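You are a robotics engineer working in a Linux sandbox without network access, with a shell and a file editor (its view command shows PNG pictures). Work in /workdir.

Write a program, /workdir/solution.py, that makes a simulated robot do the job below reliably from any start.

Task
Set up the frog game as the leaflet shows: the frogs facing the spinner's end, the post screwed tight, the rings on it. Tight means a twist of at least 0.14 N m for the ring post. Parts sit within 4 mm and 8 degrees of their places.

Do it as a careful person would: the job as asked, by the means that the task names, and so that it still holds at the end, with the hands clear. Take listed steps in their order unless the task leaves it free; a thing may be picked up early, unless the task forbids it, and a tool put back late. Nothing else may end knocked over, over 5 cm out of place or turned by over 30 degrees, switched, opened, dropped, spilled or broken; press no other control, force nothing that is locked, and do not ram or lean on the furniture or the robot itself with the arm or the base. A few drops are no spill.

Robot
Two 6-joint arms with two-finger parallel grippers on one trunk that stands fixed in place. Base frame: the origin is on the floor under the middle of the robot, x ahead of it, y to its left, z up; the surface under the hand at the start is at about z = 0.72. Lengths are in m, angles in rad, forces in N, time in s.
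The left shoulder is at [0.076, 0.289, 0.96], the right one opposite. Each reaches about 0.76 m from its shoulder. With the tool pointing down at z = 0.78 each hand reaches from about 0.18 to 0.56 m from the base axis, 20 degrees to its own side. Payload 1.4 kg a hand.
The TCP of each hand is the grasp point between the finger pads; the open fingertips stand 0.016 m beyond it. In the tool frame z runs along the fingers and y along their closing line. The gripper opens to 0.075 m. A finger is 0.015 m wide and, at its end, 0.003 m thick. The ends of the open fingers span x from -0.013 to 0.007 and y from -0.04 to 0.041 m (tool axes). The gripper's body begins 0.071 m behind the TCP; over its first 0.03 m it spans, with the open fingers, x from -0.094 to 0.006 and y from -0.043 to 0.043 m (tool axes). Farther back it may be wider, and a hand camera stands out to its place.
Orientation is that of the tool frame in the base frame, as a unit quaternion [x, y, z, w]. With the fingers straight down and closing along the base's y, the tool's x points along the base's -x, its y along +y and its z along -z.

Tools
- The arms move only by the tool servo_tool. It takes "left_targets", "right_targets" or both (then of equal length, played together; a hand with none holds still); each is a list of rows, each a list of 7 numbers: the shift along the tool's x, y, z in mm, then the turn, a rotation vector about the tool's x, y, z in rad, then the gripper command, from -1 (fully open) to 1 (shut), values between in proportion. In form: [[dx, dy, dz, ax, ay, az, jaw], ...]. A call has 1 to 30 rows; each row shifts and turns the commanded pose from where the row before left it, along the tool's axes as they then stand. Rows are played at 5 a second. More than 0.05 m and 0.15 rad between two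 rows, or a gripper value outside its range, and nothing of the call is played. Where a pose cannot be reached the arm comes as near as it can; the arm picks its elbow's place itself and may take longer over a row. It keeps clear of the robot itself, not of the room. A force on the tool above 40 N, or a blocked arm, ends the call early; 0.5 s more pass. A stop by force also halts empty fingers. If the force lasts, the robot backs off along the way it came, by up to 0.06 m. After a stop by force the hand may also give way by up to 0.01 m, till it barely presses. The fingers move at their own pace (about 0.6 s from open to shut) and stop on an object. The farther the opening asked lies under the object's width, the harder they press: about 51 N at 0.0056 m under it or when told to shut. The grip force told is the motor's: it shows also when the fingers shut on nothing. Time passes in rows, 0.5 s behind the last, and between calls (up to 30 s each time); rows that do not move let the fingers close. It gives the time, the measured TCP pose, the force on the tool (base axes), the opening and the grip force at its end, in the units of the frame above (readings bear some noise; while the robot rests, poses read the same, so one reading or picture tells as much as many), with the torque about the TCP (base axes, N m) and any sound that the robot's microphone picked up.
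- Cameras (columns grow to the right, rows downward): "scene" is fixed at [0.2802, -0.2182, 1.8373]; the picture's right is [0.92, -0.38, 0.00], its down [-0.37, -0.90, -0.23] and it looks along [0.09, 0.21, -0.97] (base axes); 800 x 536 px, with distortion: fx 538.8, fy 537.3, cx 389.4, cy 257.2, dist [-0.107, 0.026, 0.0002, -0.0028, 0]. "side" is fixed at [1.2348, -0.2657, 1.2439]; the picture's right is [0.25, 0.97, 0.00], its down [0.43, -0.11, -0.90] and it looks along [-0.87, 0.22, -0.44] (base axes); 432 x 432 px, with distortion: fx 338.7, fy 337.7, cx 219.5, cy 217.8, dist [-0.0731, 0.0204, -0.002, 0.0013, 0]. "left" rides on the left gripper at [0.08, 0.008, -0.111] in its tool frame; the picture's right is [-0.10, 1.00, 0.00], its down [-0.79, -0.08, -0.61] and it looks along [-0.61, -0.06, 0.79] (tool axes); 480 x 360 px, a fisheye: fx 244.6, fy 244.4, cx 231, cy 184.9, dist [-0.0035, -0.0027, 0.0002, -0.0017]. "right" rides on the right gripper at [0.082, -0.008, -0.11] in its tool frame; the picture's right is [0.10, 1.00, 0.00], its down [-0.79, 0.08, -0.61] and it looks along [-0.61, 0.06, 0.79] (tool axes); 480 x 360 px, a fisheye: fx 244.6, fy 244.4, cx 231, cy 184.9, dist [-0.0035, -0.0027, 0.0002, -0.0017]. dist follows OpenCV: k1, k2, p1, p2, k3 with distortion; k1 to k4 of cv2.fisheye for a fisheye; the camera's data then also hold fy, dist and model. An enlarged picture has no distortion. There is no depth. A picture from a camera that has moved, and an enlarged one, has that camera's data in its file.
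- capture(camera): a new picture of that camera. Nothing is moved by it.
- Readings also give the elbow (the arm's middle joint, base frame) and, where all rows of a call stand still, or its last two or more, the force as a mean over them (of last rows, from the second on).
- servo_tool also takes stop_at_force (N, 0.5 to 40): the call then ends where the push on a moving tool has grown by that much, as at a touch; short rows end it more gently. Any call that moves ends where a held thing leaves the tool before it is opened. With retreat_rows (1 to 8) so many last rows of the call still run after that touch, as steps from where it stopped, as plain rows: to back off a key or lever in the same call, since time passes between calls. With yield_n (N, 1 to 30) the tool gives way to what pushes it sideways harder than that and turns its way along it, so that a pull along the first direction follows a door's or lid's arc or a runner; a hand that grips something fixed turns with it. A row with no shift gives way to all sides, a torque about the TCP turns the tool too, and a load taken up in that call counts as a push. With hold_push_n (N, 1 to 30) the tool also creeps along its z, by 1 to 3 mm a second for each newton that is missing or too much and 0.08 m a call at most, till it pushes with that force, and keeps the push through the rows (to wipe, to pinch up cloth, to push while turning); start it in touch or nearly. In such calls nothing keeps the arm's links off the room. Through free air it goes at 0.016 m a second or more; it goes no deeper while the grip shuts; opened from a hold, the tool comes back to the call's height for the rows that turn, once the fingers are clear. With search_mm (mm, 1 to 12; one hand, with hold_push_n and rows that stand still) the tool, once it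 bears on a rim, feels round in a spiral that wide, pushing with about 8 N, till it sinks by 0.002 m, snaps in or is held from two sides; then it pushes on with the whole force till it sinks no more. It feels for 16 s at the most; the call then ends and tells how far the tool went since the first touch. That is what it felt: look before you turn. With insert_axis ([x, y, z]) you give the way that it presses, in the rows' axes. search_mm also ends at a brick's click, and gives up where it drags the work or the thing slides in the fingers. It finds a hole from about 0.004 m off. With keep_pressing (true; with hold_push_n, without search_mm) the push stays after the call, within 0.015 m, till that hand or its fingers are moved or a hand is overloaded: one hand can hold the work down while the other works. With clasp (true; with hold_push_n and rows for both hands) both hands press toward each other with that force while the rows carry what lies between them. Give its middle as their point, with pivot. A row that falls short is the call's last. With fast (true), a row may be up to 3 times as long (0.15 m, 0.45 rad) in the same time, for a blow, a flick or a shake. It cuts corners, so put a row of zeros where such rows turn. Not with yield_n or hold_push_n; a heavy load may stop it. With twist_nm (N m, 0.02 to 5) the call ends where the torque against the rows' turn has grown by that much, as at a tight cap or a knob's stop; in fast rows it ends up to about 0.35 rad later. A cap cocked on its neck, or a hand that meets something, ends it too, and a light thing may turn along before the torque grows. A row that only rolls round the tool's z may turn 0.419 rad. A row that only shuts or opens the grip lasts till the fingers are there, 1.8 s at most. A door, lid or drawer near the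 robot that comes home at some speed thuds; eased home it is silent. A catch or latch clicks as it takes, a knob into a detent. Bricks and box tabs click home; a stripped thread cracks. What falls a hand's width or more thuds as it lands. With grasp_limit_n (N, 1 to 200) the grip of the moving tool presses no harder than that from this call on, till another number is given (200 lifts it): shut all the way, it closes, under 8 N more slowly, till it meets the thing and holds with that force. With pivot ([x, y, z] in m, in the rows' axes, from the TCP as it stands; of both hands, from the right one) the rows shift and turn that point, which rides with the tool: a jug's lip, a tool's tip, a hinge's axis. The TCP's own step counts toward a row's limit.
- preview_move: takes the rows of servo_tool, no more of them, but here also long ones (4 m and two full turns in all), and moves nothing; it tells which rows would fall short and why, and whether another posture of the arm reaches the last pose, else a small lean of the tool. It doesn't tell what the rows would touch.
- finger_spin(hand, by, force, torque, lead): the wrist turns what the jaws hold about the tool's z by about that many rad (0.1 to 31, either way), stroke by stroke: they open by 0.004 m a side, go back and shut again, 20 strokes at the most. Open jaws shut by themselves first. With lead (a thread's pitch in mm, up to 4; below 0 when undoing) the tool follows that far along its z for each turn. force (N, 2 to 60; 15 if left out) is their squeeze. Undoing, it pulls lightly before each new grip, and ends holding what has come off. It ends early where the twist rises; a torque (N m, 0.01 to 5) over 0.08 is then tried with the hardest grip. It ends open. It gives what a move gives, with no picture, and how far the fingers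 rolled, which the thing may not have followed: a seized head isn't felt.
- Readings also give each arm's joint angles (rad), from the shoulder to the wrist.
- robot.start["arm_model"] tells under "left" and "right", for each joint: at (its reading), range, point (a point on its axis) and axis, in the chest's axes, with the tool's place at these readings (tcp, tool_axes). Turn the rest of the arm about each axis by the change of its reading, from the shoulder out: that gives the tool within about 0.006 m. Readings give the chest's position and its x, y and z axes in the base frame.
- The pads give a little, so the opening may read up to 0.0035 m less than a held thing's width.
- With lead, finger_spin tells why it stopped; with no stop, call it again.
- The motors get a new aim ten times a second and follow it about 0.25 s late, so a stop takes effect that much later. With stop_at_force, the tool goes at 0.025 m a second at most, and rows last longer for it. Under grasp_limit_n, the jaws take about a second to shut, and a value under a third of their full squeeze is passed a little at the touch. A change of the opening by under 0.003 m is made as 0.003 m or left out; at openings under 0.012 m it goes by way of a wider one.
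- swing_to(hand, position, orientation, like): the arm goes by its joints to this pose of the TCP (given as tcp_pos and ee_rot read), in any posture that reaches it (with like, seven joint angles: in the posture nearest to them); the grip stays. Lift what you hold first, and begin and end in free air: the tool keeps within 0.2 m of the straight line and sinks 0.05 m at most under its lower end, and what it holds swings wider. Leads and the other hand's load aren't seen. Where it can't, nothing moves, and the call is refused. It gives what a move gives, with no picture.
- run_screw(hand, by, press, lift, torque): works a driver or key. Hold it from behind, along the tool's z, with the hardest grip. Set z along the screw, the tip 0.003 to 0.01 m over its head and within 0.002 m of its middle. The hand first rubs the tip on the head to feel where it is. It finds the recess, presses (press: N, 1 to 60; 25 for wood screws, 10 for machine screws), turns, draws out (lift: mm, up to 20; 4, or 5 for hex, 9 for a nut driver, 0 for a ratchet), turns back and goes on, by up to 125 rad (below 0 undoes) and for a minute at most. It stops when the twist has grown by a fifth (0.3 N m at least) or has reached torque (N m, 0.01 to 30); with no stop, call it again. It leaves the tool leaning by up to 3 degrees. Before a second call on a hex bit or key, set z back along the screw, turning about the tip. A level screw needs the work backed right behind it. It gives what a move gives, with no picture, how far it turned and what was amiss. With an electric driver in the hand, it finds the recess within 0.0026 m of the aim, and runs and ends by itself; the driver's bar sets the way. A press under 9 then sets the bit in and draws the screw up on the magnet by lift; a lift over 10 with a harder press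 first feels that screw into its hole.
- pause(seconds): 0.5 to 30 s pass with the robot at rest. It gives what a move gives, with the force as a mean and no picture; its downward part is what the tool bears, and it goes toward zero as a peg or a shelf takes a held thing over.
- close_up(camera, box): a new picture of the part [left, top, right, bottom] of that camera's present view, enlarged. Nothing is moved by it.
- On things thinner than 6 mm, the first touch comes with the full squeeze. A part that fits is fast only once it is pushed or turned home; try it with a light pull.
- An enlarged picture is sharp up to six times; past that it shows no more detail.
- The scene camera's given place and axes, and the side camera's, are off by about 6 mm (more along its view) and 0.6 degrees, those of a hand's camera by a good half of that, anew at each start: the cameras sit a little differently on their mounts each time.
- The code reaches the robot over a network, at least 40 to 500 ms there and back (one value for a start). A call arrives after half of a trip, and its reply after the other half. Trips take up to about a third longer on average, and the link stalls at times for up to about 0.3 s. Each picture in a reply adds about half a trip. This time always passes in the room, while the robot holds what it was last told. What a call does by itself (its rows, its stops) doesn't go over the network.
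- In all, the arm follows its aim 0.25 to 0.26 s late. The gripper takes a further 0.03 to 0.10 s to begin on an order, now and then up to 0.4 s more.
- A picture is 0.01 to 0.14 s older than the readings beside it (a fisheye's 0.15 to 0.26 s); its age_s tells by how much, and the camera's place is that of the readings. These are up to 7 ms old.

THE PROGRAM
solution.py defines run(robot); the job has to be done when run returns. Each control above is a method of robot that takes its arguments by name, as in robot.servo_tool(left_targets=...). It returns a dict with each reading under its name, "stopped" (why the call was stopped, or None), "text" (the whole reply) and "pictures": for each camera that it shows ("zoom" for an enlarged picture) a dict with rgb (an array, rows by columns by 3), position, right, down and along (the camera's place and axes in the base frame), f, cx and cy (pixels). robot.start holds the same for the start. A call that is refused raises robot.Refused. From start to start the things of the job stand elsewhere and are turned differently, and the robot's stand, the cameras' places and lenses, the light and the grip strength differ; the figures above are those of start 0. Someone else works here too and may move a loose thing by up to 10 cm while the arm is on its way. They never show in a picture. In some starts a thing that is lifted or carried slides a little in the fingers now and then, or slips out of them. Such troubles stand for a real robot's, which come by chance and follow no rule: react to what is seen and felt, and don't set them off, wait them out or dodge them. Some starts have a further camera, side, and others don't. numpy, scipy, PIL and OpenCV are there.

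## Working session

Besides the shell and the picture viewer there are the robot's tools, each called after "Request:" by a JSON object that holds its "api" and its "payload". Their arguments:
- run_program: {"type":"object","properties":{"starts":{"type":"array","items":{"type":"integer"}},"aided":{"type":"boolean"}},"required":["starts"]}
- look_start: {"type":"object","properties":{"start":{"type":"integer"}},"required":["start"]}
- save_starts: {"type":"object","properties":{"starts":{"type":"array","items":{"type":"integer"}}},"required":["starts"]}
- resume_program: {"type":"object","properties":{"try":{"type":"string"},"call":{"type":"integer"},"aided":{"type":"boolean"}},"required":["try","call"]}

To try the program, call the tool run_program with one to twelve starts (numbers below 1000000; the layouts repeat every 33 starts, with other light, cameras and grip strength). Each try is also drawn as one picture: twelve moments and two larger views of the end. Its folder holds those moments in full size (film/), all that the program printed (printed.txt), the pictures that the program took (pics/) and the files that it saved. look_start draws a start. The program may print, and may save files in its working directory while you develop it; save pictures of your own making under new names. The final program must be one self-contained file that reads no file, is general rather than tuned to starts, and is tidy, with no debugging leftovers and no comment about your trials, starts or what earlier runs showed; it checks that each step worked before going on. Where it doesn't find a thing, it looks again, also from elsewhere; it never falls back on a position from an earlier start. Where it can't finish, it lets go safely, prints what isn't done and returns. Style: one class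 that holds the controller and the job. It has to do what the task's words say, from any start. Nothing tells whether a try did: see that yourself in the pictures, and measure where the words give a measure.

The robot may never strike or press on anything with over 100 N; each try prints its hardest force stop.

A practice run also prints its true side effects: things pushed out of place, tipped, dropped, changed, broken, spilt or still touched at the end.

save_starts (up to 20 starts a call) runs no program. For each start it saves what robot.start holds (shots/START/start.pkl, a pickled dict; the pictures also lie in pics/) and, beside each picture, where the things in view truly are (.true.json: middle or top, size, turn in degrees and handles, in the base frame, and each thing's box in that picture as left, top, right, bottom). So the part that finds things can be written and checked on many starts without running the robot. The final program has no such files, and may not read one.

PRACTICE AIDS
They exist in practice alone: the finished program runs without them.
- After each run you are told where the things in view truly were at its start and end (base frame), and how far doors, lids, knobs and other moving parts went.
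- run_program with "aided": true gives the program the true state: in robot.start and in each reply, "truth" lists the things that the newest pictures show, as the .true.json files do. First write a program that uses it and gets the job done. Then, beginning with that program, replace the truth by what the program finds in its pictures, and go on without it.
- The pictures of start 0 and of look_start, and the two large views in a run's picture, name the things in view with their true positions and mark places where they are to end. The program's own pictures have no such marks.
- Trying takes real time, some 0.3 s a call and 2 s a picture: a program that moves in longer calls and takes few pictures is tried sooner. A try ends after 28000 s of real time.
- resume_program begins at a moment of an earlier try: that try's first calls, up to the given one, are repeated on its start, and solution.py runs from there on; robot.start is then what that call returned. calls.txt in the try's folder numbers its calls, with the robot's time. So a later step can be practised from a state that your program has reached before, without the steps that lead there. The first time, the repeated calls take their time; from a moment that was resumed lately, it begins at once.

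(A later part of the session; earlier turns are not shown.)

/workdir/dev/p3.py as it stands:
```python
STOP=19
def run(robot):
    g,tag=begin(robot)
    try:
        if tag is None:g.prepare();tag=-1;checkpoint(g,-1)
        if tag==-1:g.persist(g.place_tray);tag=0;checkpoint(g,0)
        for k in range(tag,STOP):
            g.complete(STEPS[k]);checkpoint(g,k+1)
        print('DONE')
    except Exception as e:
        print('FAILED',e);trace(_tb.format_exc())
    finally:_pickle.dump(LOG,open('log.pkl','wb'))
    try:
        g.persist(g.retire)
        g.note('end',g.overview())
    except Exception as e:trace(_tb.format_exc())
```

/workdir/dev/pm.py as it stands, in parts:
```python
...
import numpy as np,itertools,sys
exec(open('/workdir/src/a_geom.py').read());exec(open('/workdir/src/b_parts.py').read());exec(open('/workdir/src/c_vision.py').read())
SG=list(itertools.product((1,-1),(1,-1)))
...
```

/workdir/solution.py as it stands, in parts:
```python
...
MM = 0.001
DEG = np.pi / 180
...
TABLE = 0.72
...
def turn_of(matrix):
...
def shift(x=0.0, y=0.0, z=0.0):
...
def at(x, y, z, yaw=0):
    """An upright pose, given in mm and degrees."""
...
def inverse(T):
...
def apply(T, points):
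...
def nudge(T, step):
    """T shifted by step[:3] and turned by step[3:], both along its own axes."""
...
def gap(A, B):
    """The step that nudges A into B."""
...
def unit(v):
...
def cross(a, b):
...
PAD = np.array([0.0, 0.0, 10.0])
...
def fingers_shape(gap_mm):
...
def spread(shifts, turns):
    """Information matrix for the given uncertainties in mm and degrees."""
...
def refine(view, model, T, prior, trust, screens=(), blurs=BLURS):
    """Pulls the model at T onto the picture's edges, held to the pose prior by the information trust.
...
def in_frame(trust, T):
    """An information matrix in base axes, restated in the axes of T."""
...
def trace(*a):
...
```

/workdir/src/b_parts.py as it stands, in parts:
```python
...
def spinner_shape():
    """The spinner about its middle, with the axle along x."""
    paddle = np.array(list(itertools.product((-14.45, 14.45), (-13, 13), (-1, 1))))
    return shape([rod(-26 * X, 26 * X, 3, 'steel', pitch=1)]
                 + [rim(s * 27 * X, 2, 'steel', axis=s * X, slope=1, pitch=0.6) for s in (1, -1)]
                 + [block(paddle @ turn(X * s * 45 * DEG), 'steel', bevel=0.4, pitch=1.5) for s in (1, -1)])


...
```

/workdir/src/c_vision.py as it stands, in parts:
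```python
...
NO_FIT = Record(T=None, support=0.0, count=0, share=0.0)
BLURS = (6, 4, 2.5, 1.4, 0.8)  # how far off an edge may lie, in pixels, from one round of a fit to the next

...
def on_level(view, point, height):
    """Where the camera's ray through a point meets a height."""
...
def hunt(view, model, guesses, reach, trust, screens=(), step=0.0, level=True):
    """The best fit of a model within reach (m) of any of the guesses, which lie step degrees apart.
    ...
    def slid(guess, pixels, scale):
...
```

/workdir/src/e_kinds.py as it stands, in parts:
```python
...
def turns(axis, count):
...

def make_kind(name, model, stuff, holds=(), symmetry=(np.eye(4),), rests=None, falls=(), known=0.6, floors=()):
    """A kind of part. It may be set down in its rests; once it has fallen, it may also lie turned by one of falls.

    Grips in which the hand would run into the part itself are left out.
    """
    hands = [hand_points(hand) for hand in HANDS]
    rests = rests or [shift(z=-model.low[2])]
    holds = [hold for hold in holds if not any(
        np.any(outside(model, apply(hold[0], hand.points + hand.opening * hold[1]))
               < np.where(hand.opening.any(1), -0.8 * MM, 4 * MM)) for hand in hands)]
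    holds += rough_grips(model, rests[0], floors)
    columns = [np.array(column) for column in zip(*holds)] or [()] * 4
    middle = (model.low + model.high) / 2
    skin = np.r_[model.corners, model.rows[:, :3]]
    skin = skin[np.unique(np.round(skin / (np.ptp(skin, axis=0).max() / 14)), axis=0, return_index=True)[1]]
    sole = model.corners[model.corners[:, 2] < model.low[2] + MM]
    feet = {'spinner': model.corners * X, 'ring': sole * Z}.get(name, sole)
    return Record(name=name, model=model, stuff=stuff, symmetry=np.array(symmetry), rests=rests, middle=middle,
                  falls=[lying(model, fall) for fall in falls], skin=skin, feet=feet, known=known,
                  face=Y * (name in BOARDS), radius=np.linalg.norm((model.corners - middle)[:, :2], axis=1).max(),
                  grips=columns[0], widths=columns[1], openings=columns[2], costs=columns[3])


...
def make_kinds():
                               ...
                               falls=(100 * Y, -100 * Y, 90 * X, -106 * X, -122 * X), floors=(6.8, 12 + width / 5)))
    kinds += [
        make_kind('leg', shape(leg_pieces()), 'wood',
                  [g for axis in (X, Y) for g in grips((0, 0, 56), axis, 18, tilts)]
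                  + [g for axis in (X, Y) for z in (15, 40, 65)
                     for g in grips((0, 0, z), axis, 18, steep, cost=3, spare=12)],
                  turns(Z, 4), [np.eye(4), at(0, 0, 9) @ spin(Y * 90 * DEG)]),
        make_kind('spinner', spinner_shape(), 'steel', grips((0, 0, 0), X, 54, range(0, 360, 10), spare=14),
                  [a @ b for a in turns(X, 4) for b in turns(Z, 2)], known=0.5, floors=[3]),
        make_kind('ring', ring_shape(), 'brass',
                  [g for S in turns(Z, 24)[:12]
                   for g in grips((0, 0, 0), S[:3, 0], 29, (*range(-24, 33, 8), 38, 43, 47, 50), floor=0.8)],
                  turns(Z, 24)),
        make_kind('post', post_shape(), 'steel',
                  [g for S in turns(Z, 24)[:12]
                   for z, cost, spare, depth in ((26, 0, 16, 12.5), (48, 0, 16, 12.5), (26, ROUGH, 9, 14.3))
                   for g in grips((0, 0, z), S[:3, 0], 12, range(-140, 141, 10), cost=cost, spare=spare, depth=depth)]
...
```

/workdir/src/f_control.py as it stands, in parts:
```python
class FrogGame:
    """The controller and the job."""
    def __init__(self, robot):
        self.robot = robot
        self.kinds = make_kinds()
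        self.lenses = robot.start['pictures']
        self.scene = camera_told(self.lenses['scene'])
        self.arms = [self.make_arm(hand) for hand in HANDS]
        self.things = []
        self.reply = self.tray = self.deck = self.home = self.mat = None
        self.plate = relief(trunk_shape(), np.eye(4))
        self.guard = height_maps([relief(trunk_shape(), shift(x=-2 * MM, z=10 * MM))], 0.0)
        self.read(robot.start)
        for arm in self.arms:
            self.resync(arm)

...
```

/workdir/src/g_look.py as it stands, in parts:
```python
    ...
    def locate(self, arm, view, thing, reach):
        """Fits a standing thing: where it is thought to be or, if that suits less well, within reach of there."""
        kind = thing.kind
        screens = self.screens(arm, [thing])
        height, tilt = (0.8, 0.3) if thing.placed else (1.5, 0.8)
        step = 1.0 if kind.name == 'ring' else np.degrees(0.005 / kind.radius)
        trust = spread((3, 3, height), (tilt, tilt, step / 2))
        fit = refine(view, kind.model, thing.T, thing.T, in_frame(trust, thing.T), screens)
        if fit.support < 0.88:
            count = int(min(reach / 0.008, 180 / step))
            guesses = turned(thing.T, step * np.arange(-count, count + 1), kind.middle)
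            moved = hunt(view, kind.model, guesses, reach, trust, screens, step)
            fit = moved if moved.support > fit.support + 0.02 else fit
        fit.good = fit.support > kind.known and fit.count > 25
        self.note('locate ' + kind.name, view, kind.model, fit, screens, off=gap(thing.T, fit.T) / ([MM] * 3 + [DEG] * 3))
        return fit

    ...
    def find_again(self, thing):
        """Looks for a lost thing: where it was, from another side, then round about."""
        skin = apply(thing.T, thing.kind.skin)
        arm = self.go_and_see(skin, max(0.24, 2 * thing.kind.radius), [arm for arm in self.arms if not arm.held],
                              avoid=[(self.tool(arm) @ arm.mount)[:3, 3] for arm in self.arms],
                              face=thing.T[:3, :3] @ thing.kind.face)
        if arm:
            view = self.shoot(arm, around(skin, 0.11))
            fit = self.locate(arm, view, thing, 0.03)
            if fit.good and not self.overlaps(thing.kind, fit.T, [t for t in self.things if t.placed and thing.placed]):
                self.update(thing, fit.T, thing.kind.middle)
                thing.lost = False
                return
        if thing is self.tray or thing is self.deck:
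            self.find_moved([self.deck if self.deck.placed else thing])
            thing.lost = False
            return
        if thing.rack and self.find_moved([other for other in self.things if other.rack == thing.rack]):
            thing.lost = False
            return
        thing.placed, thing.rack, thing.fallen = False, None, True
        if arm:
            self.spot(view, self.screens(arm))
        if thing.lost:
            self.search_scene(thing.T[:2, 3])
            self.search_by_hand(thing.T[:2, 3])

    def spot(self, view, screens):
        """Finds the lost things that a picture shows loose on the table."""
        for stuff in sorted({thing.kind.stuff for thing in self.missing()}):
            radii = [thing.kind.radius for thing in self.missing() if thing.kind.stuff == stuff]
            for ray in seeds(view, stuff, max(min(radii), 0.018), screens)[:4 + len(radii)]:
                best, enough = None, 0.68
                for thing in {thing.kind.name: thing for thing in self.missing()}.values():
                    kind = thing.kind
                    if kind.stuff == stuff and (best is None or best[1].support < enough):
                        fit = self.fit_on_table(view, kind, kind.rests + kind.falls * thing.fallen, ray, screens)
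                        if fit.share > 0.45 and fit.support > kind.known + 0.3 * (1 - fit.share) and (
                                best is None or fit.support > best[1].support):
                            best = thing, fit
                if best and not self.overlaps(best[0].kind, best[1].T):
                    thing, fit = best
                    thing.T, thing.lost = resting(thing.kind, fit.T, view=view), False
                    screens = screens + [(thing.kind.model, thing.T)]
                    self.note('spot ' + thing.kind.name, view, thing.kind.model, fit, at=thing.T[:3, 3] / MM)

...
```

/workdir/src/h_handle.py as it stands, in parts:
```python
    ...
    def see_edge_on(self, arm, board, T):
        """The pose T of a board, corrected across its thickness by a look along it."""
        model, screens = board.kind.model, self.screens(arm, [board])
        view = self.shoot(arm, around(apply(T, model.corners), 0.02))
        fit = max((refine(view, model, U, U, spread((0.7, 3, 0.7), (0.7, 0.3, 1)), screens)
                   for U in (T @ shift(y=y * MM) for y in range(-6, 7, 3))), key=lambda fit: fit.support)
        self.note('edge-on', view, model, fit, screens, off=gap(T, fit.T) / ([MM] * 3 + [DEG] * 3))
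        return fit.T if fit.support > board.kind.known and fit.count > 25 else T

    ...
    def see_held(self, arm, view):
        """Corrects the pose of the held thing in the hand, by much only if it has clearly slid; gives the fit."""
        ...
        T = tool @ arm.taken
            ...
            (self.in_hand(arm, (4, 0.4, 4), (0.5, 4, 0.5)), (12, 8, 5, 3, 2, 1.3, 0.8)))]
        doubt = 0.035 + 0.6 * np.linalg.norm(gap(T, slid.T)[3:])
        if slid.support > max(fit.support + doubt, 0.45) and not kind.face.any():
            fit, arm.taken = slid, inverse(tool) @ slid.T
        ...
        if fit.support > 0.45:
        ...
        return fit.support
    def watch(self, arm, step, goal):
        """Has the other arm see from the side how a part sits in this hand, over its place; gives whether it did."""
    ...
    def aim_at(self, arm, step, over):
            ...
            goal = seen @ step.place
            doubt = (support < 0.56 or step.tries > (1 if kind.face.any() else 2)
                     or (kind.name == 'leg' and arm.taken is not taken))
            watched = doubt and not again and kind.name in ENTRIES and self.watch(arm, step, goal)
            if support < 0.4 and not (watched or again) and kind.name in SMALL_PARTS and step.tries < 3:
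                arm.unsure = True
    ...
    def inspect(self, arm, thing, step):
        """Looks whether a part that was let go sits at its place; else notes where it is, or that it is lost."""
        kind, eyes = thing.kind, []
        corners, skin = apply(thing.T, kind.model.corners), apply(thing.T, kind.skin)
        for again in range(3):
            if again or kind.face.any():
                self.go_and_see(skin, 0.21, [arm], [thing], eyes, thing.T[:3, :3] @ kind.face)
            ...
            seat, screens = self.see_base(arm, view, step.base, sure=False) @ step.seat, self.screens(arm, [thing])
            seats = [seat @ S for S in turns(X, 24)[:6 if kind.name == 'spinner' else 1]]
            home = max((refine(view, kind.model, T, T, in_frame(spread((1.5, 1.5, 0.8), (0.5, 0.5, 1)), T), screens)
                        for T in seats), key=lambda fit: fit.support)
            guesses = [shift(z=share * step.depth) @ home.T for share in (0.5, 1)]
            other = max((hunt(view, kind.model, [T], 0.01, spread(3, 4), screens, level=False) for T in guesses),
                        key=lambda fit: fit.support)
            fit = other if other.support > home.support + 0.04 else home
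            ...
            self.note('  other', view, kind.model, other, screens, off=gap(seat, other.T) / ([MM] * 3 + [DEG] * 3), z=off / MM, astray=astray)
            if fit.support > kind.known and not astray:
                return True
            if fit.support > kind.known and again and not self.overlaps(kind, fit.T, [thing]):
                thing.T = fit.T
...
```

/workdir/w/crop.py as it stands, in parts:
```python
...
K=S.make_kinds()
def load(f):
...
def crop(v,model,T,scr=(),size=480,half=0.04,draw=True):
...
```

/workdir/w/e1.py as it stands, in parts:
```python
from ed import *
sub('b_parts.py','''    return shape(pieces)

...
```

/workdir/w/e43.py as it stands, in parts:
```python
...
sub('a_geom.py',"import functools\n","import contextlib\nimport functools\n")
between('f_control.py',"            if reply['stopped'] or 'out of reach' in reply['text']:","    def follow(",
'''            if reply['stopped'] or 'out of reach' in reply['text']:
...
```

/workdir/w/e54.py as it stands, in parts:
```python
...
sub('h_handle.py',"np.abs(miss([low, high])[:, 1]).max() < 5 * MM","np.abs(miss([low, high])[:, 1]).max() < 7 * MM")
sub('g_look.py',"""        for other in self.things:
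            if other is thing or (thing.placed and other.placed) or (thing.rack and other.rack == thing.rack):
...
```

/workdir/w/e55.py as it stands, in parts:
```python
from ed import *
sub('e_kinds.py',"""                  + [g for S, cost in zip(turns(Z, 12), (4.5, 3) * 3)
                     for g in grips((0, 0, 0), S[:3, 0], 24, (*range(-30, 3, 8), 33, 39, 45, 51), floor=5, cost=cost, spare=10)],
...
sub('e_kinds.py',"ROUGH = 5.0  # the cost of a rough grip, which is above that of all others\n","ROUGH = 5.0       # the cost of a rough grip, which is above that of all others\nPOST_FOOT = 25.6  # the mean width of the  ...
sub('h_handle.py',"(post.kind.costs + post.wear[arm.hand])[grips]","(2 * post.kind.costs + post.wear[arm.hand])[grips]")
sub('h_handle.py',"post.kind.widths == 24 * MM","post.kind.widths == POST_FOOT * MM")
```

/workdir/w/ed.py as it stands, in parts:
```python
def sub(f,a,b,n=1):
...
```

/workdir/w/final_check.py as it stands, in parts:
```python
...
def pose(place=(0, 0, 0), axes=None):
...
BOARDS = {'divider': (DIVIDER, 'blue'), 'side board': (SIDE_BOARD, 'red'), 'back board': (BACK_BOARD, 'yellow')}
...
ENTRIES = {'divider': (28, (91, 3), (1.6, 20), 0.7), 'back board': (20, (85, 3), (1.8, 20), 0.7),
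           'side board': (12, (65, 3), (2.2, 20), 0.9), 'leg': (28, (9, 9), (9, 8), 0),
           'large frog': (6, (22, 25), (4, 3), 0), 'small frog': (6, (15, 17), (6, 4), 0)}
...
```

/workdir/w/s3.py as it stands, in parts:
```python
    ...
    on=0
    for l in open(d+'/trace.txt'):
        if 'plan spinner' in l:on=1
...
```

```bash
cd /workdir && for d in runs/0{39,4,5}*; do grep -H -E "slid=True|watch |has slipped" $d/trace.txt | cut -c6-170 | sed 's/trace.txt//'; done
```

```text
039_start2/:[135 291s] held leg sup=0.84 n=141 sh=0.75 off=[ 0.01  1.15 -1.71 -2.18  0.04  0.24] slid=True
039_start2/:[154 324s] held leg sup=0.99 n=120 sh=0.79 off=[ 0.46  0.73  1.06  1.4  -0.24  0.1 ] slid=True
039_start2/:[156 327s] held leg sup=0.99 n=120 sh=0.79 off=[ 0.06  0.33 -0.08  0.04  0.01  0.07] slid=True
039_start2/:[169 346s] held leg sup=0.96 n=132 sh=0.84 off=[ 0.   -1.68  0.07 -5.82  0.17 -0.02] slid=True
039_start2/:[185 376s] held leg sup=1.00 n=122 sh=0.80 off=[-0.33  1.03  0.1   4.79  0.14  0.02] slid=True
039_start2/:[187 378s] held leg sup=0.96 n=122 sh=0.80 off=[ 0.03 -0.18  0.05  0.37 -0.04 -0.01] slid=True
039_start2/:[197 393s] held leg sup=0.98 n=132 sh=0.84 off=[-0.14 -1.38  0.17 -4.93  0.25 -0.03] slid=True
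039_start2/:[199 396s] held leg sup=1.00 n=120 sh=0.79 off=[-0.02  1.63 -0.13  4.51 -0.1   0.06] slid=True
039_start2/:[209 412s] held leg sup=0.97 n=122 sh=0.80 off=[ 0.24 -0.21 -0.05 -0.08 -0.18 -0.01] slid=True
039_start2/:[229 446s] held leg sup=0.86 n=142 sh=0.75 off=[ 0.79 -0.57 -1.84 -0.05  2.8   0.1 ] slid=True
039_start2/:[488 970s] held spinner sup=0.77 n=168 sh=0.91 off=[-0.07 -5.78  0.44  3.46 -0.76 -0.06] slid=True
040_start3/:[63 167s] watch sup=0.85 n=141 sh=0.52 off=[-5.22 -0.15 -7.76  0.19  9.73 -0.11]
041_start3/:[56 149s] watch sup=0.98 n=109 sh=0.43 off=[-0.46  0.15  1.27  0.34 -0.07 -0.23]
041_start3/:[145 308s] watch sup=0.82 n=134 sh=0.53 off=[-0.09  3.13 -5.38  0.73  0.04  1.27]
041_start3/:[351 736s] watch sup=0.00 n=0 sh=0.00 off=[ 5.65  9.72 10.7  16.    0.    0.  ]
041_start3/:[366 766s] watch sup=0.52 n=98 sh=0.25 off=[ 0.01  8.76  5.23 16.28  0.03  0.9 ]
045_start3/:[375 799s] held small frog sup=0.92 n=214 sh=0.87 off=[ 4.76 -0.03  1.43  0.43 -1.77 -0.12] slid=True
049_start12/:[110 244s] held leg sup=0.91 n=130 sh=0.80 off=[ 0.33  2.48 -0.65 -3.26  0.13  0.06] slid=True
049_start12/:[138 296s] watch sup=0.89 n=29 sh=0.12 off=[  0.86   7.75 -49.13  -9.24  -0.23  -0.03]
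049_start12/:[186 381s] held leg sup=0.91 n=149 sh=0.98 off=[  2.25 -29.41   5.87 -11.9   -1.02   0.72] slid=True
049_start12/:[188 386s] watch sup=0.80 n=162 sh=0.65 off=[ 0.79 -1.66  1.2  -2.74 -0.3   1.63]
049_start12/:[475 1045s] held spinner sup=0.85 n=172 sh=0.91 off=[-0.1  -7.21  2.86  2.89 -0.3   0.2 ] slid=True
050_start13/:[162 352s] watch sup=0.77 n=153 sh=0.61 off=[-0.25 -0.26  0.11  1.11  0.19  0.87]
051_start14/:[127 284s] held leg sup=0.85 n=138 sh=0.78 off=[-0.21 -0.13  0.12 -2.01  0.58 -0.01] slid=True
051_start14/:[129 290s] watch sup=0.82 n=127 sh=0.51 off=[-0.36  1.66 -2.64  2.11  0.13  1.36]
051_start14/:[180 385s] watch sup=0.00 n=0 sh=0.00 off=[ 0.   15.17  2.27 16.   -0.    0.01]
051_start14/:[193 413s] watch sup=0.38 n=32 sh=0.13 off=[ 0.43 34.77 -7.01  9.91 -0.33  0.27]
052_start15/:[329 693s] watch sup=0.88 n=147 sh=0.37 off=[ 0.2  -1.53  0.54 -0.22  0.13  0.88]
052_start15/:[344 725s] watch sup=0.85 n=136 sh=0.36 off=[-0.01  0.6  -0.62  0.6   0.05 -0.02]
052_start15/:[377 789s] watch sup=0.67 n=151 sh=0.41 off=[ 0.1  -0.34  0.07  0.59 -0.46  0.13]
053_start16/:[59 133s] watch sup=0.94 n=244 sh=0.89 off=[ 0.09  0.32  0.24  0.67 -0.51 -0.26]
053_start16/:[154 314s] watch sup=0.88 n=29 sh=0.11 off=[ 0.    2.87 -2.29  3.16 -0.03 -0.22]
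054_start17/:[70 177s] watch sup=1.00 n=207 sh=0.81 off=[ 0.94 -0.02 -4.57 -0.2   2.55  0.11]
054_start17/:[498 1085s] held spinner sup=0.72 n=195 sh=0.87 off=[-4.31 -6.27 -0.6  -3.6   4.36  1.21] slid=True
056_start18/:[125 252s] held leg sup=0.85 n=132 sh=0.79 off=[ 0.54  1.56 -1.12 -2.69 -0.06  0.08] slid=True
056_start18/:[127 256s] watch sup=0.86 n=116 sh=0.46 off=[-0.48  2.17 -2.95  1.93  0.12  1.27]
057_start19/:[217 409s] held post sup=0.87 n=87 sh=0.44 off=[ 1.56  0.42 -4.65  0.55 -1.41 -0.16] slid=True
058_start35/:[211 426s] held post sup=0.78 n=150 sh=0.84 off=[ 5.72  0.59  1.83  0.44 -3.5  -1.68] slid=True
058_start37/:[378 734s] held small frog sup=0.87 n=218 sh=0.90 off=[-1.58 -0.16 -1.86  0.04  5.03 -0.17] slid=True
058_start37/:[410 788s] held spinner sup=0.92 n=174 sh=0.92 off=[ 0.11 -6.71  4.56 -1.91 -0.04 -0.07] slid=True
058_start38/:[198 417s] held post sup=0.95 n=78 sh=0.36 off=[ 3.15 -1.91 -7.73  0.24  0.3  -0.26] slid=True
058_start39/:[62 133s] held small frog sup=0.64 n=158 sh=0.93 off=[ -3.61  -9.09   0.76 -11.32   3.21  -1.09] slid=True
058_start39/:[75 160s] held small frog sup=0.90 n=221 sh=0.93 off=[-0.09  0.31  0.55  4.16 -0.16  0.01] slid=True
058_start39/:[90 188s] watch sup=0.84 n=243 sh=0.89 off=[ 0.53  0.55 -0.52  0.81 -0.65 -0.03]
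058_start39/:[366 733s] watch sup=0.71 n=251 sh=0.68 off=[ 0.06 -1.77 -0.12  0.3   0.08  0.27]
058_start39/:[502 993s] watch sup=0.75 n=209 sh=0.93 off=[-19.74   0.39 -21.84   0.22  22.46   0.15]
```

```bash
cd /workdir && cat > w/s4.py <<'E'
from crop import *
from solution import *
import re,glob
from multiprocessing import Pool
V=[]
for d in sorted(glob.glob('/workdir/runs/04[589]*')+glob.glob('/workdir/runs/05*')):
    for l in open(d+'/trace.txt'):
        m=re.match(r'\[(\d+) \S+ held (.*) sup=(\S+).*off=\[(.*)\] slid=(\w+)',l)
        if m and 'board' not in m[2] and m[2]!='divider' and float(m[3])>0.45:V.append((d.split('/')[-1]+f'/v{int(m[1]):04d}',m[2],np.array(m[4].split(),float)*([MM]*3+[DEG]*3),m[5]))
def one(a):
    f,name,off,was=a;v=load(f);kind=K[name]
    tool,w=min(v.d['arms'].values(),key=lambda a:np.linalg.norm(a[0][:3,3]-v.camera[:3,3]))
    pad=apply(tool,PAD*MM)
    F=min([v.d['T']]+[T for n,T in v.d['things'] if n==name],key=lambda T:np.linalg.norm(apply(T,kind.middle)-pad)) if name!='deck' else [T for n,T in v.d['things'] if n==name][0]
    T=F@inverse(nudge(np.eye(4),off));taken=inverse(tool)@T
    scr=[(fingers_shape(round(w/MM*2)/2),tool)]
    def in_hand(shifts,turns,more=0):
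        slopes = np.eye(6)
        slopes[:3, 3:] = np.cross(np.eye(3), apply(inverse(taken), PAD * MM)).T
        slopes = np.kron(np.eye(2), taken[:3, :3]) @ slopes
        return slopes.T @ (spread(shifts, turns)+more) @ slopes
    B=(12, 8, 5, 3, 2, 1.3, 0.8)
    fits=[refine(v,kind.model,T,T,tr,scr,b) for tr,b in((in_hand((1.2,.4,1.5),(.4,.5,.4)),(4,2.5,1.5,.8)),(in_hand((4,.4,4),(.5,4,.5)),B),
        (in_hand((5,.4,5),(.5,4,.5),in_frame(spread((1.3,1.3,np.inf),np.inf),tool)),B))]
    o=f'{f} {name:10} {was:5}';flag=False
    for fit in fits:
        d=(apply(fit.T@inverse(T),pad)-pad)/MM;slid=fit.support>max(fits[0].support+0.035+0.6*np.linalg.norm(gap(T,fit.T)[3:]),0.45);flag|=slid
        o+=f' | {fit.support:.2f}{"*" if slid else " "} h={np.hypot(*d[:2]):4.1f} z={d[2]:5.1f} r={(turn_of(fit.T@T.T)@tool[:3,1])/DEG:5.1f}'
    return o,flag
with Pool(2) as p:R=p.map(one,V)
print(len(R))
for o,flag in R:
    if flag or 'spinner' in o:print(o)
E
cd w && OMP_NUM_THREADS=1 python3 s4.py
```

```text
322
045_start3/v0375 small frog True  | 0.29  h= 1.2 z=  0.3 r=  0.1 | 0.92* h= 4.4 z=  1.4 r= -1.4 | 0.92* h= 4.1 z=  1.8 r= -1.5
048_start3/v0428 spinner    False | 0.93  h= 0.5 z=  0.4 r= -0.6 | 0.93  h= 0.6 z=  0.6 r= -1.2 | 0.93  h= 0.4 z=  0.5 r= -1.2
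049_start12/v0110 leg        True  | 0.84  h= 1.4 z=  1.0 r=  0.3 | 0.91* h= 5.7 z=  0.1 r=  2.3 | 0.87  h= 2.5 z=  0.8 r=  1.0
049_start12/v0186 leg        True  | 0.69  h= 2.7 z=  3.8 r=  0.5 | 0.92* h=16.6 z=  6.9 r=  7.9 | 0.77  h= 3.9 z=  2.4 r=  8.2
049_start12/v0475 spinner    True  | 0.75  h= 2.6 z=  1.1 r= -0.4 | 0.83* h= 7.2 z=  2.9 r= -1.7 | 0.82* h= 4.0 z=  1.9 r= -2.3
049_start12/v0477 spinner    False | 0.78  h= 1.1 z= -1.2 r=  0.0 | 0.75  h= 2.2 z= -1.8 r=  0.9 | 0.73  h= 0.8 z= -1.3 r=  1.1
050_start13/v0446 spinner    False | 0.86  h= 0.5 z=  0.3 r= -0.1 | 0.84  h= 1.0 z=  0.9 r=  3.5 | 0.84  h= 0.6 z=  0.8 r=  3.5
050_start13/v0448 spinner    False | 0.86  h= 0.4 z=  0.3 r= -0.0 | 0.83  h= 0.4 z=  0.3 r=  0.8 | 0.83  h= 0.3 z=  0.4 r=  1.5
051_start14/v0127 leg        True  | 0.80  h= 0.3 z=  0.6 r=  0.2 | 0.85* h= 1.8 z=  0.4 r=  1.3 | 0.84  h= 0.8 z=  0.6 r=  0.9
051_start14/v0479 spinner    False | 0.95  h= 0.3 z=  0.3 r= -0.7 | 0.97  h= 0.4 z=  0.3 r= -1.4 | 0.97  h= 0.3 z=  0.4 r= -1.5
052_start15/v0460 spinner    False | 0.84  h= 0.3 z=  1.6 r= -0.1 | 0.86  h= 0.6 z=  1.8 r=  1.2 | 0.82  h= 0.3 z=  1.7 r=  0.6
053_start16/v0453 spinner    False | 0.87  h= 1.0 z=  0.8 r=  0.1 | 0.88  h= 2.1 z=  1.3 r=  1.3 | 0.89  h= 1.1 z=  0.8 r=  0.6
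054_start17/v0498 spinner    True  | 0.59  h= 1.0 z=  1.6 r= -1.2 | 0.72* h= 7.4 z= -0.5 r= -4.2 | 0.65  h= 1.4 z=  1.4 r= -4.4
054_start17/v0517 spinner    False | 0.87  h= 0.9 z=  1.4 r= -0.8 | 0.89  h= 2.1 z=  2.4 r= -1.8 | 0.89  h= 1.2 z=  1.8 r= -2.0
056_start18/v0125 leg        True  | 0.78  h= 0.4 z=  0.4 r=  0.3 | 0.85* h= 4.3 z= -0.5 r=  1.9 | 0.81  h= 1.7 z=  0.1 r=  0.9
056_start18/v0391 spinner    False | 0.89  h= 1.6 z=  1.8 r= -0.0 | 0.83  h= 5.6 z=  3.5 r= -2.6 | 0.85  h= 1.6 z=  1.8 r= -0.7
056_start18/v0393 spinner    False | 0.87  h= 1.3 z=  1.5 r=  0.3 | 0.89  h= 2.1 z=  1.6 r=  1.1 | 0.87  h= 1.2 z=  1.4 r=  1.0
057_start19/v0217 post       True  | 0.54  h= 3.2 z=  3.8 r= -0.4 | 0.87* h= 4.8 z= -0.3 r=  1.4 | 0.87* h= 3.5 z=  0.7 r=  2.1
057_start19/v0441 spinner    False | 0.86  h= 1.4 z=  0.7 r= -0.9 | 0.82  h= 8.6 z=  4.9 r=  1.5 | 0.89  h= 1.5 z=  0.9 r= -2.1
057_start19/v0443 spinner    False | 0.88  h= 1.1 z=  0.4 r= -0.9 | 0.92  h= 1.7 z=  0.9 r= -1.9 | 0.91  h= 1.3 z=  0.7 r= -1.9
057_start20/v0390 spinner    False | 0.87  h= 1.6 z=  2.1 r=  0.4 | 0.89  h= 3.1 z=  2.2 r=  0.8 | 0.87  h= 1.0 z=  2.0 r=  1.0
058_start35/v0211 post       True  | 0.69  h= 0.2 z=  0.1 r= -1.5 | 0.78* h= 1.2 z= -3.0 r= -2.8 | 0.78* h= 1.2 z= -2.9 r= -2.8
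058_start35/v0416 spinner    False | 0.69  h= 0.9 z=  1.0 r= -0.5 | 0.77* h= 3.8 z=  0.9 r= -2.7 | 0.73  h= 0.4 z=  1.2 r= -2.3
058_start37/v0378 small frog True  | 0.73  h= 0.6 z= -2.2 r= -1.2 | 0.87* h= 0.5 z= -1.9 r= -3.9 | 0.87* h= 0.5 z= -1.8 r= -3.9
058_start37/v0410 spinner    True  | 0.85  h= 0.2 z=  0.8 r=  0.1 | 0.91* h= 6.6 z=  4.6 r=  1.1 | 0.88  h= 1.7 z=  1.7 r=  1.7
058_start37/v0421 spinner    False | 0.83  h= 1.0 z=  0.5 r= -0.1 | 0.83  h= 6.8 z= -3.2 r= -1.7 | 0.79  h= 0.1 z= -0.2 r=  0.2
058_start38/v0198 post       True  | 0.57  h= 3.5 z=  3.3 r= -0.7 | 0.95* h= 8.3 z= -2.3 r= -0.2 | 0.94* h= 5.9 z= -0.8 r=  1.0
058_start39/v0062 small frog True  | 0.42  h= 2.7 z=  0.6 r= -0.0 | 0.64* h= 6.8 z=  0.9 r=  8.7 | 0.58* h= 2.1 z=  0.7 r=  6.2
058_start39/v0075 small frog True  | 0.68  h= 1.5 z= -2.2 r= -0.6 | 0.90* h= 0.7 z=  1.0 r= -3.1 | 0.90* h= 0.6 z=  1.0 r= -3.1
058_start39/v0460 spinner    False | 0.86  h= 1.7 z=  1.5 r= -0.7 | 0.90  h= 1.9 z=  1.5 r= -1.8 | 0.91  h= 1.4 z=  1.9 r= -1.9
```

```bash
cd /workdir && cp -r src old/src_058 && cat w/ed.py && for d in runs/049* runs/05*; do awk '/plan /{k=$4 " " $5} /\] inspect /{print k, $4}' $d/trace.txt; done | sed 's/hand=[a-z]*//; s/sup=//' | awk '{k=$1; if(NF==3)k=$1"_"$2; a[k]=a[k]" "$NF} END{for(k in a){n=split(a[k],b," ");asort(b);s="";for(i=1;i<=12&&i<=n;i++)s=s" "b[i];print k,n,s}}' 2>/dev/null || echo noasort; grep -h "spot spinner" runs/0[345]*/trace.txt | cut -c1-100
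```

```text
def sub(f,a,b,n=1):
    f='/workdir/src/'+f;s=open(f).read();assert s.count(a)>=1,(f,a);assert n==0 or s.count(a)==n,(f,a,s.count(a));open(f,'w').write(s.replace(a,b))
def between(f,a,b,new):
    f='/workdir/src/'+f;s=open(f).read();i=s.index(a);j=s.index(b,i) if b else len(s);open(f,'w').write(s[:i]+new+s[j:])
small_frog 26  0.73 0.73 0.80 0.82 0.83 0.84 0.85 0.85 0.85 0.85 0.86 0.86
side_board 25  0.90 0.91 0.92 0.92 0.93 0.94 0.94 0.96 0.96 0.97 0.97 0.97
divider 26  0.87 0.87 0.90 0.90 0.95 0.96 0.97 0.97 0.97 0.97 0.98 0.98
large_frog 13  0.80 0.83 0.84 0.84 0.85 0.86 0.86 0.86 0.86 0.87 0.88 0.88
leg 52  0.83 0.84 0.84 0.85 0.86 0.86 0.86 0.87 0.87 0.88 0.88 0.88
spinner 12  0.62 0.81 0.84 0.90 0.92 0.93 0.93 0.93 0.94 0.94 0.95 0.96
ring 52  0.77 0.78 0.78 0.80 0.80 0.81 0.81 0.81 0.82 0.82 0.82 0.82
deck 13  0.81 0.83 0.83 0.83 0.84 0.85 0.85 0.86 0.87 0.87 0.88 0.91
back_board 12  0.86 0.88 0.89 0.89 0.91 0.92 0.92 0.92 0.92 0.92 0.93 0.97
[8 9s] spot spinner sup=0.85 n=183 sh=1.00 at=[ 386.48 -343.55  729.9 ]
[8 11s] spot spinner sup=0.82 n=198 sh=1.00 at=[ 424.46 -110.26  729.9 ]
[9 10s] spot spinner sup=0.67 n=230 sh=1.00 at=[ 380.68 -368.83  729.9 ]
[9 11s] spot spinner sup=0.68 n=230 sh=1.00 at=[ 380.7  -368.83  729.9 ]
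[9 9s] spot spinner sup=0.69 n=168 sh=0.74 at=[ 657.8  -330.56  729.9 ]
[8 13s] spot spinner sup=0.80 n=233 sh=1.00 at=[ 453.22 -223.78  729.9 ]
[8 11s] spot spinner sup=0.83 n=197 sh=1.00 at=[ 461.08 -287.75  729.9 ]
[9 12s] spot spinner sup=0.70 n=231 sh=1.00 at=[ 565.33 -264.34  729.9 ]
[8 10s] spot spinner sup=0.70 n=232 sh=1.00 at=[ 387.97 -262.18  729.9 ]
[11 10s] spot spinner sup=0.75 n=230 sh=1.00 at=[633.79  53.88 729.9 ]
[489 1059s] spot spinner sup=0.78 n=215 sh=0.96 at=[608.43  -6.77 729.9 ]
[12 9s] spot spinner sup=0.82 n=225 sh=1.00 at=[ 692.95 -344.37  729.9 ]
[11 9s] spot spinner sup=0.75 n=230 sh=1.00 at=[ 537.03 -347.72  729.9 ]
[9 10s] spot spinner sup=0.78 n=232 sh=1.00 at=[ 699.06 -192.02  729.9 ]
[381 743s] spot spinner sup=0.76 n=226 sh=0.98 at=[ 674.3  -251.67  729.9 ]
[8 10s] spot spinner sup=0.80 n=202 sh=1.00 at=[ 415.07 -102.57  729.9 ]
[8 9s] spot spinner sup=0.74 n=232 sh=1.00 at=[ 390.34 -357.96  729.9 ]
[9 9s] spot spinner sup=0.56 n=247 sh=1.00 at=[280.64 -13.35 729.9 ]
[430 917s] spot spinner sup=0.58 n=247 sh=1.00 at=[280.59 -13.44 729.9 ]
[435 930s] spot spinner sup=0.58 n=178 sh=0.81 at=[ 278.56 -115.93  729.9 ]
[448 955s] spot spinner sup=0.55 n=230 sh=1.00 at=[280.62 -13.46 729.9 ]
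[8 10s] spot spinner sup=0.78 n=231 sh=1.00 at=[ 355.56 -331.75  729.9 ]
```

```bash
cd /workdir/w && cat > e59.py <<'E'
from ed import *
sub('b_parts.py',"(-14.45, 14.45), (-13, 13), (-1, 1)","(-14.5, 14.5), (-13, 13), (-1.5, 1.5)")
sub('e_kinds.py',"falls=(), known=0.6, floors=()","falls=(), floors=()")
sub('e_kinds.py',"feet=feet, known=known,","feet=feet,")
sub('e_kinds.py',"known=0.5, floors=[3]","floors=[3]")
sub('c_vision.py',"BLURS = (6, 4, 2.5, 1.4, 0.8)  # how far","KNOWN = 0.6                    # the share of its edges by which a thing counts as seen\nBLURS = (6, 4, 2.5, 1.4, 0.8)  # how far")
sub('g_look.py',"fit.support > kind.known and fit.count > 25","fit.support > KNOWN and fit.count > 25")
sub('h_handle.py',"board.kind.known","KNOWN")
sub('g_look.py',"""                best, enough = None, 0.68
""","""                place = on_level(view, view.camera[:3, 3] + ray, TABLE)
                best, least = None, KNOWN + 0.07 * sum(np.linalg.norm(old - place[:2]) < 0.05 for old in self.in_vain)
""")
sub('g_look.py',"best[1].support < enough","best[1].support < 0.68")
sub('g_look.py',"fit.support > kind.known + 0.3","fit.support > least + 0.3")
sub('g_look.py','''"""Finds the lost things that a picture shows loose on the table."""''','''"""Finds the lost things that a picture shows loose on the table; it is wary where a hand has looked in vain."""''')
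sub('g_look.py',"""        if arm:
            self.spot(view, self.screens(arm))
        if thing.lost:
""","""        if arm:
            self.spot(view, self.screens(arm))
            self.in_vain.append(skin.mean(0)[:2])
        if thing.lost:
""")
sub('f_control.py',"        self.things = []\n","        self.things, self.in_vain = [], []\n")
sub('h_handle.py',"""        doubt = 0.035 + 0.6 * np.linalg.norm(gap(T, slid.T)[3:])
""","""        unseen = unit(T[:3, 3] - view.camera[:3, 3]) @ (apply(slid.T, kind.middle) - apply(T, kind.middle))
        doubt = 0.035 + 0.6 * np.linalg.norm(gap(T, slid.T)[3:]) + 0.012 * abs(unseen) / MM
""")
sub('h_handle.py',"""            guesses = [shift(z=share * step.depth) @ home.T for share in (0.5, 1)]
""","""            guesses = [shift(z=share * step.depth) @ home.T for share in (0.5, 1)]
            guesses += [seat @ at(0, y, -8) for y in (-14, 14) if kind.name == 'spinner']
""")
sub('h_handle.py',"if fit.support > kind.known and not astray:","if fit.support > KNOWN + 0.1 * (not again) and not astray:")
sub('h_handle.py',"if fit.support > kind.known and again","if fit.support > KNOWN and again")
E
python3 e59.py && cd .. && grep -n "known" src/*.py | grep -v '"""' ; python3 build.py p3; cat > w/s5.py <<'E'
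from crop import *
from solution import *
kind=K['spinner'];ims=[]
for f in ['058_start37/v0429','049_start12/v0484','050_start13/v0455','052_start15/v0466','058_start39/v0466','057_start20/v0400']:
    v=load(f);seat=[T for n,T in v.d['things'] if n=='spinner'][0]
    screens=[(K[nm].model,U) for nm,U in v.d['things'] if nm!='spinner']
    for tool,w in v.d['arms'].values():
        if np.linalg.norm(tool[:3,3]-v.camera[:3,3])<0.2:screens.append((fingers_shape(round(w/MM*2)/2),tool))
    seats = [seat @ S for S in turns(X, 24)[:6]]
    home = max((refine(v, kind.model, T, T, in_frame(spread((1.5, 1.5, 0.8), (0.5, 0.5, 1)), T), screens) for T in seats), key=lambda fit: fit.support)
    guesses = [shift(z=share * 0.01) @ home.T for share in (0.5, 1)]+[seat @ at(0, y, -8) for y in (-14, 14)]
    fits=[home]+[hunt(v, kind.model, [T], 0.01, spread(3, 4), screens, level=False) for T in guesses]
    print(f,*[f'{x.support:.2f} {np.round(gap(seat,x.T)[:3]/MM,1)}' for x in fits])
    ims.append(crop(v,kind.model,max(fits,key=lambda f:f.support).T,screens,size=320))
cv2.imwrite('/workdir/w/m.png',np.concatenate(ims,1))
E
cd w; python3 s5.py
```

```text
2445 lines
058_start37/v0429 0.65 [ 0.4 -0.2 -2.8] 0.89 [  1.3  12.3 -12.7] 0.85 [  1.   11.5 -12.2] 0.39 [  1.3 -12.8  -0.4] 0.62 [ 1.  11.6 -5.4]
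049_start12/v0484 0.89 [1.3 1.1 0.6] 0.88 [1.3 1.  0.7] 0.89 [1.4 0.9 0.8] 0.46 [ 1.4 -9.9  1.1] 0.52 [ 2.3 13.8 -6.4]
050_start13/v0455 0.77 [ 0.9 -0.9  2.4] 0.68 [ 1.2 -4.9  2.7] 0.76 [ 1.2 -4.7  2. ] 0.71 [ 1.4 -6.2  1.5] 0.71 [ 0.8  5.1 -8. ]
052_start15/v0466 0.93 [-1.3 -0.1  0.7] 0.92 [-1.3 -0.5  1. ] 0.91 [-1.3 -0.5  1. ] 0.47 [-0.7 -9.4  2.8] 0.67 [-0.8 13.8 -6.8]
058_start39/v0466 0.90 [-1.4  0.4 -0.8] 0.96 [-1.3 -1.   0.6] 0.97 [-1.3 -1.   0.7] 0.39 [-1.1 -8.7 -8.9] 0.95 [-1.4  0.5 -0.8]
057_start20/v0400 0.94 [ 0.9 -0.8  1.1] 0.94 [ 0.9 -1.6  1.5] 0.93 [ 0.9 -1.8  1.6] 0.93 [ 1.1 -3.5  2.1] 0.88 [0.8 0.8 0.7]
```

View /workdir/w/m.png

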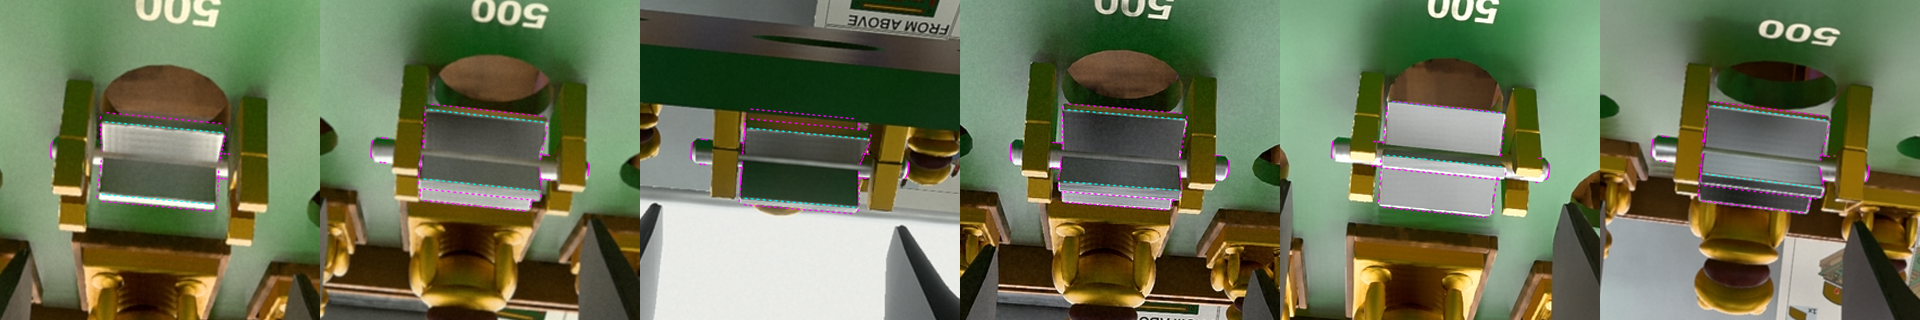

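```bash
cd /workdir/w && cat > e60.py <<'E'
from ed import *
sub('h_handle.py',"guesses += [seat @ at(0, y, -8) for y in (-14, 14) if kind.name == 'spinner']",
 "guesses += [pose(seat[:3, :3] @ (0, y, -0.011)) @ home.T for y in (-0.013, 0.013) if spins]")
sub('h_handle.py',"kind, eyes = thing.kind, []","kind, spins, eyes = thing.kind, thing.kind.name == 'spinner', []")
sub('h_handle.py',"            if again or kind.face.any():","            if again or spins or kind.face.any():")
sub('h_handle.py',"[:6 if kind.name == 'spinner' else 1]","[:6 if spins else 1]")
sub('h_handle.py',"""            doubt = (support < 0.56 or step.tries > (1 if kind.face.any() else 2)
                     or (kind.name == 'leg' and arm.taken is not taken))
            watched = doubt and not again and kind.name in ENTRIES and self.watch(arm, step, goal)
""","""            doubt = (support < 0.56 or step.tries > (1 if kind.name in (*BOARDS, 'spinner') else 2)
                     or (kind.name in ('leg', 'spinner') and arm.taken is not taken))
            watched = doubt and not again and kind.name != 'deck' and self.watch(arm, step, goal)
""")
E
python3 e60.py; cd ..; cat > dev/p17.py <<'E'
_sh=FrogGame.see_held
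def _see_held(self,arm,view):
    s=_sh(self,arm,view)
    return min(s,0.55) if arm.held.kind.name in('post','spinner','ring') else s
FrogGame.see_held=_see_held
E
cat dev/p3.py >> dev/p17.py; python3 build.py check; python3 w/lint.py; python3 build.py p17; for k in post ring; do grep -h "held $k" runs/049*/trace.txt runs/05*/trace.txt | awk '{print $5}' | sort | head -12 | tr '\n' ' '; echo; done
```

```text
2306 lines
never called __init__
write-only attrs []
undefined set()
self attrs {'mat', 'scene', 'robot', 'lenses', 'deck', 'guard', 'tray', 'things', 'plate', 'arms', 'home', 'in_vain', 'kinds', 'reply'}
2450 lines
sup=0.16 sup=0.68 sup=0.73 sup=0.73 sup=0.74 sup=0.74 sup=0.75 sup=0.76 sup=0.77 sup=0.77 sup=0.77 sup=0.78 
sup=0.75 sup=0.80 sup=0.81 sup=0.81 sup=0.82 sup=0.82 sup=0.83 sup=0.83 sup=0.83 sup=0.83 sup=0.83 sup=0.83 
```

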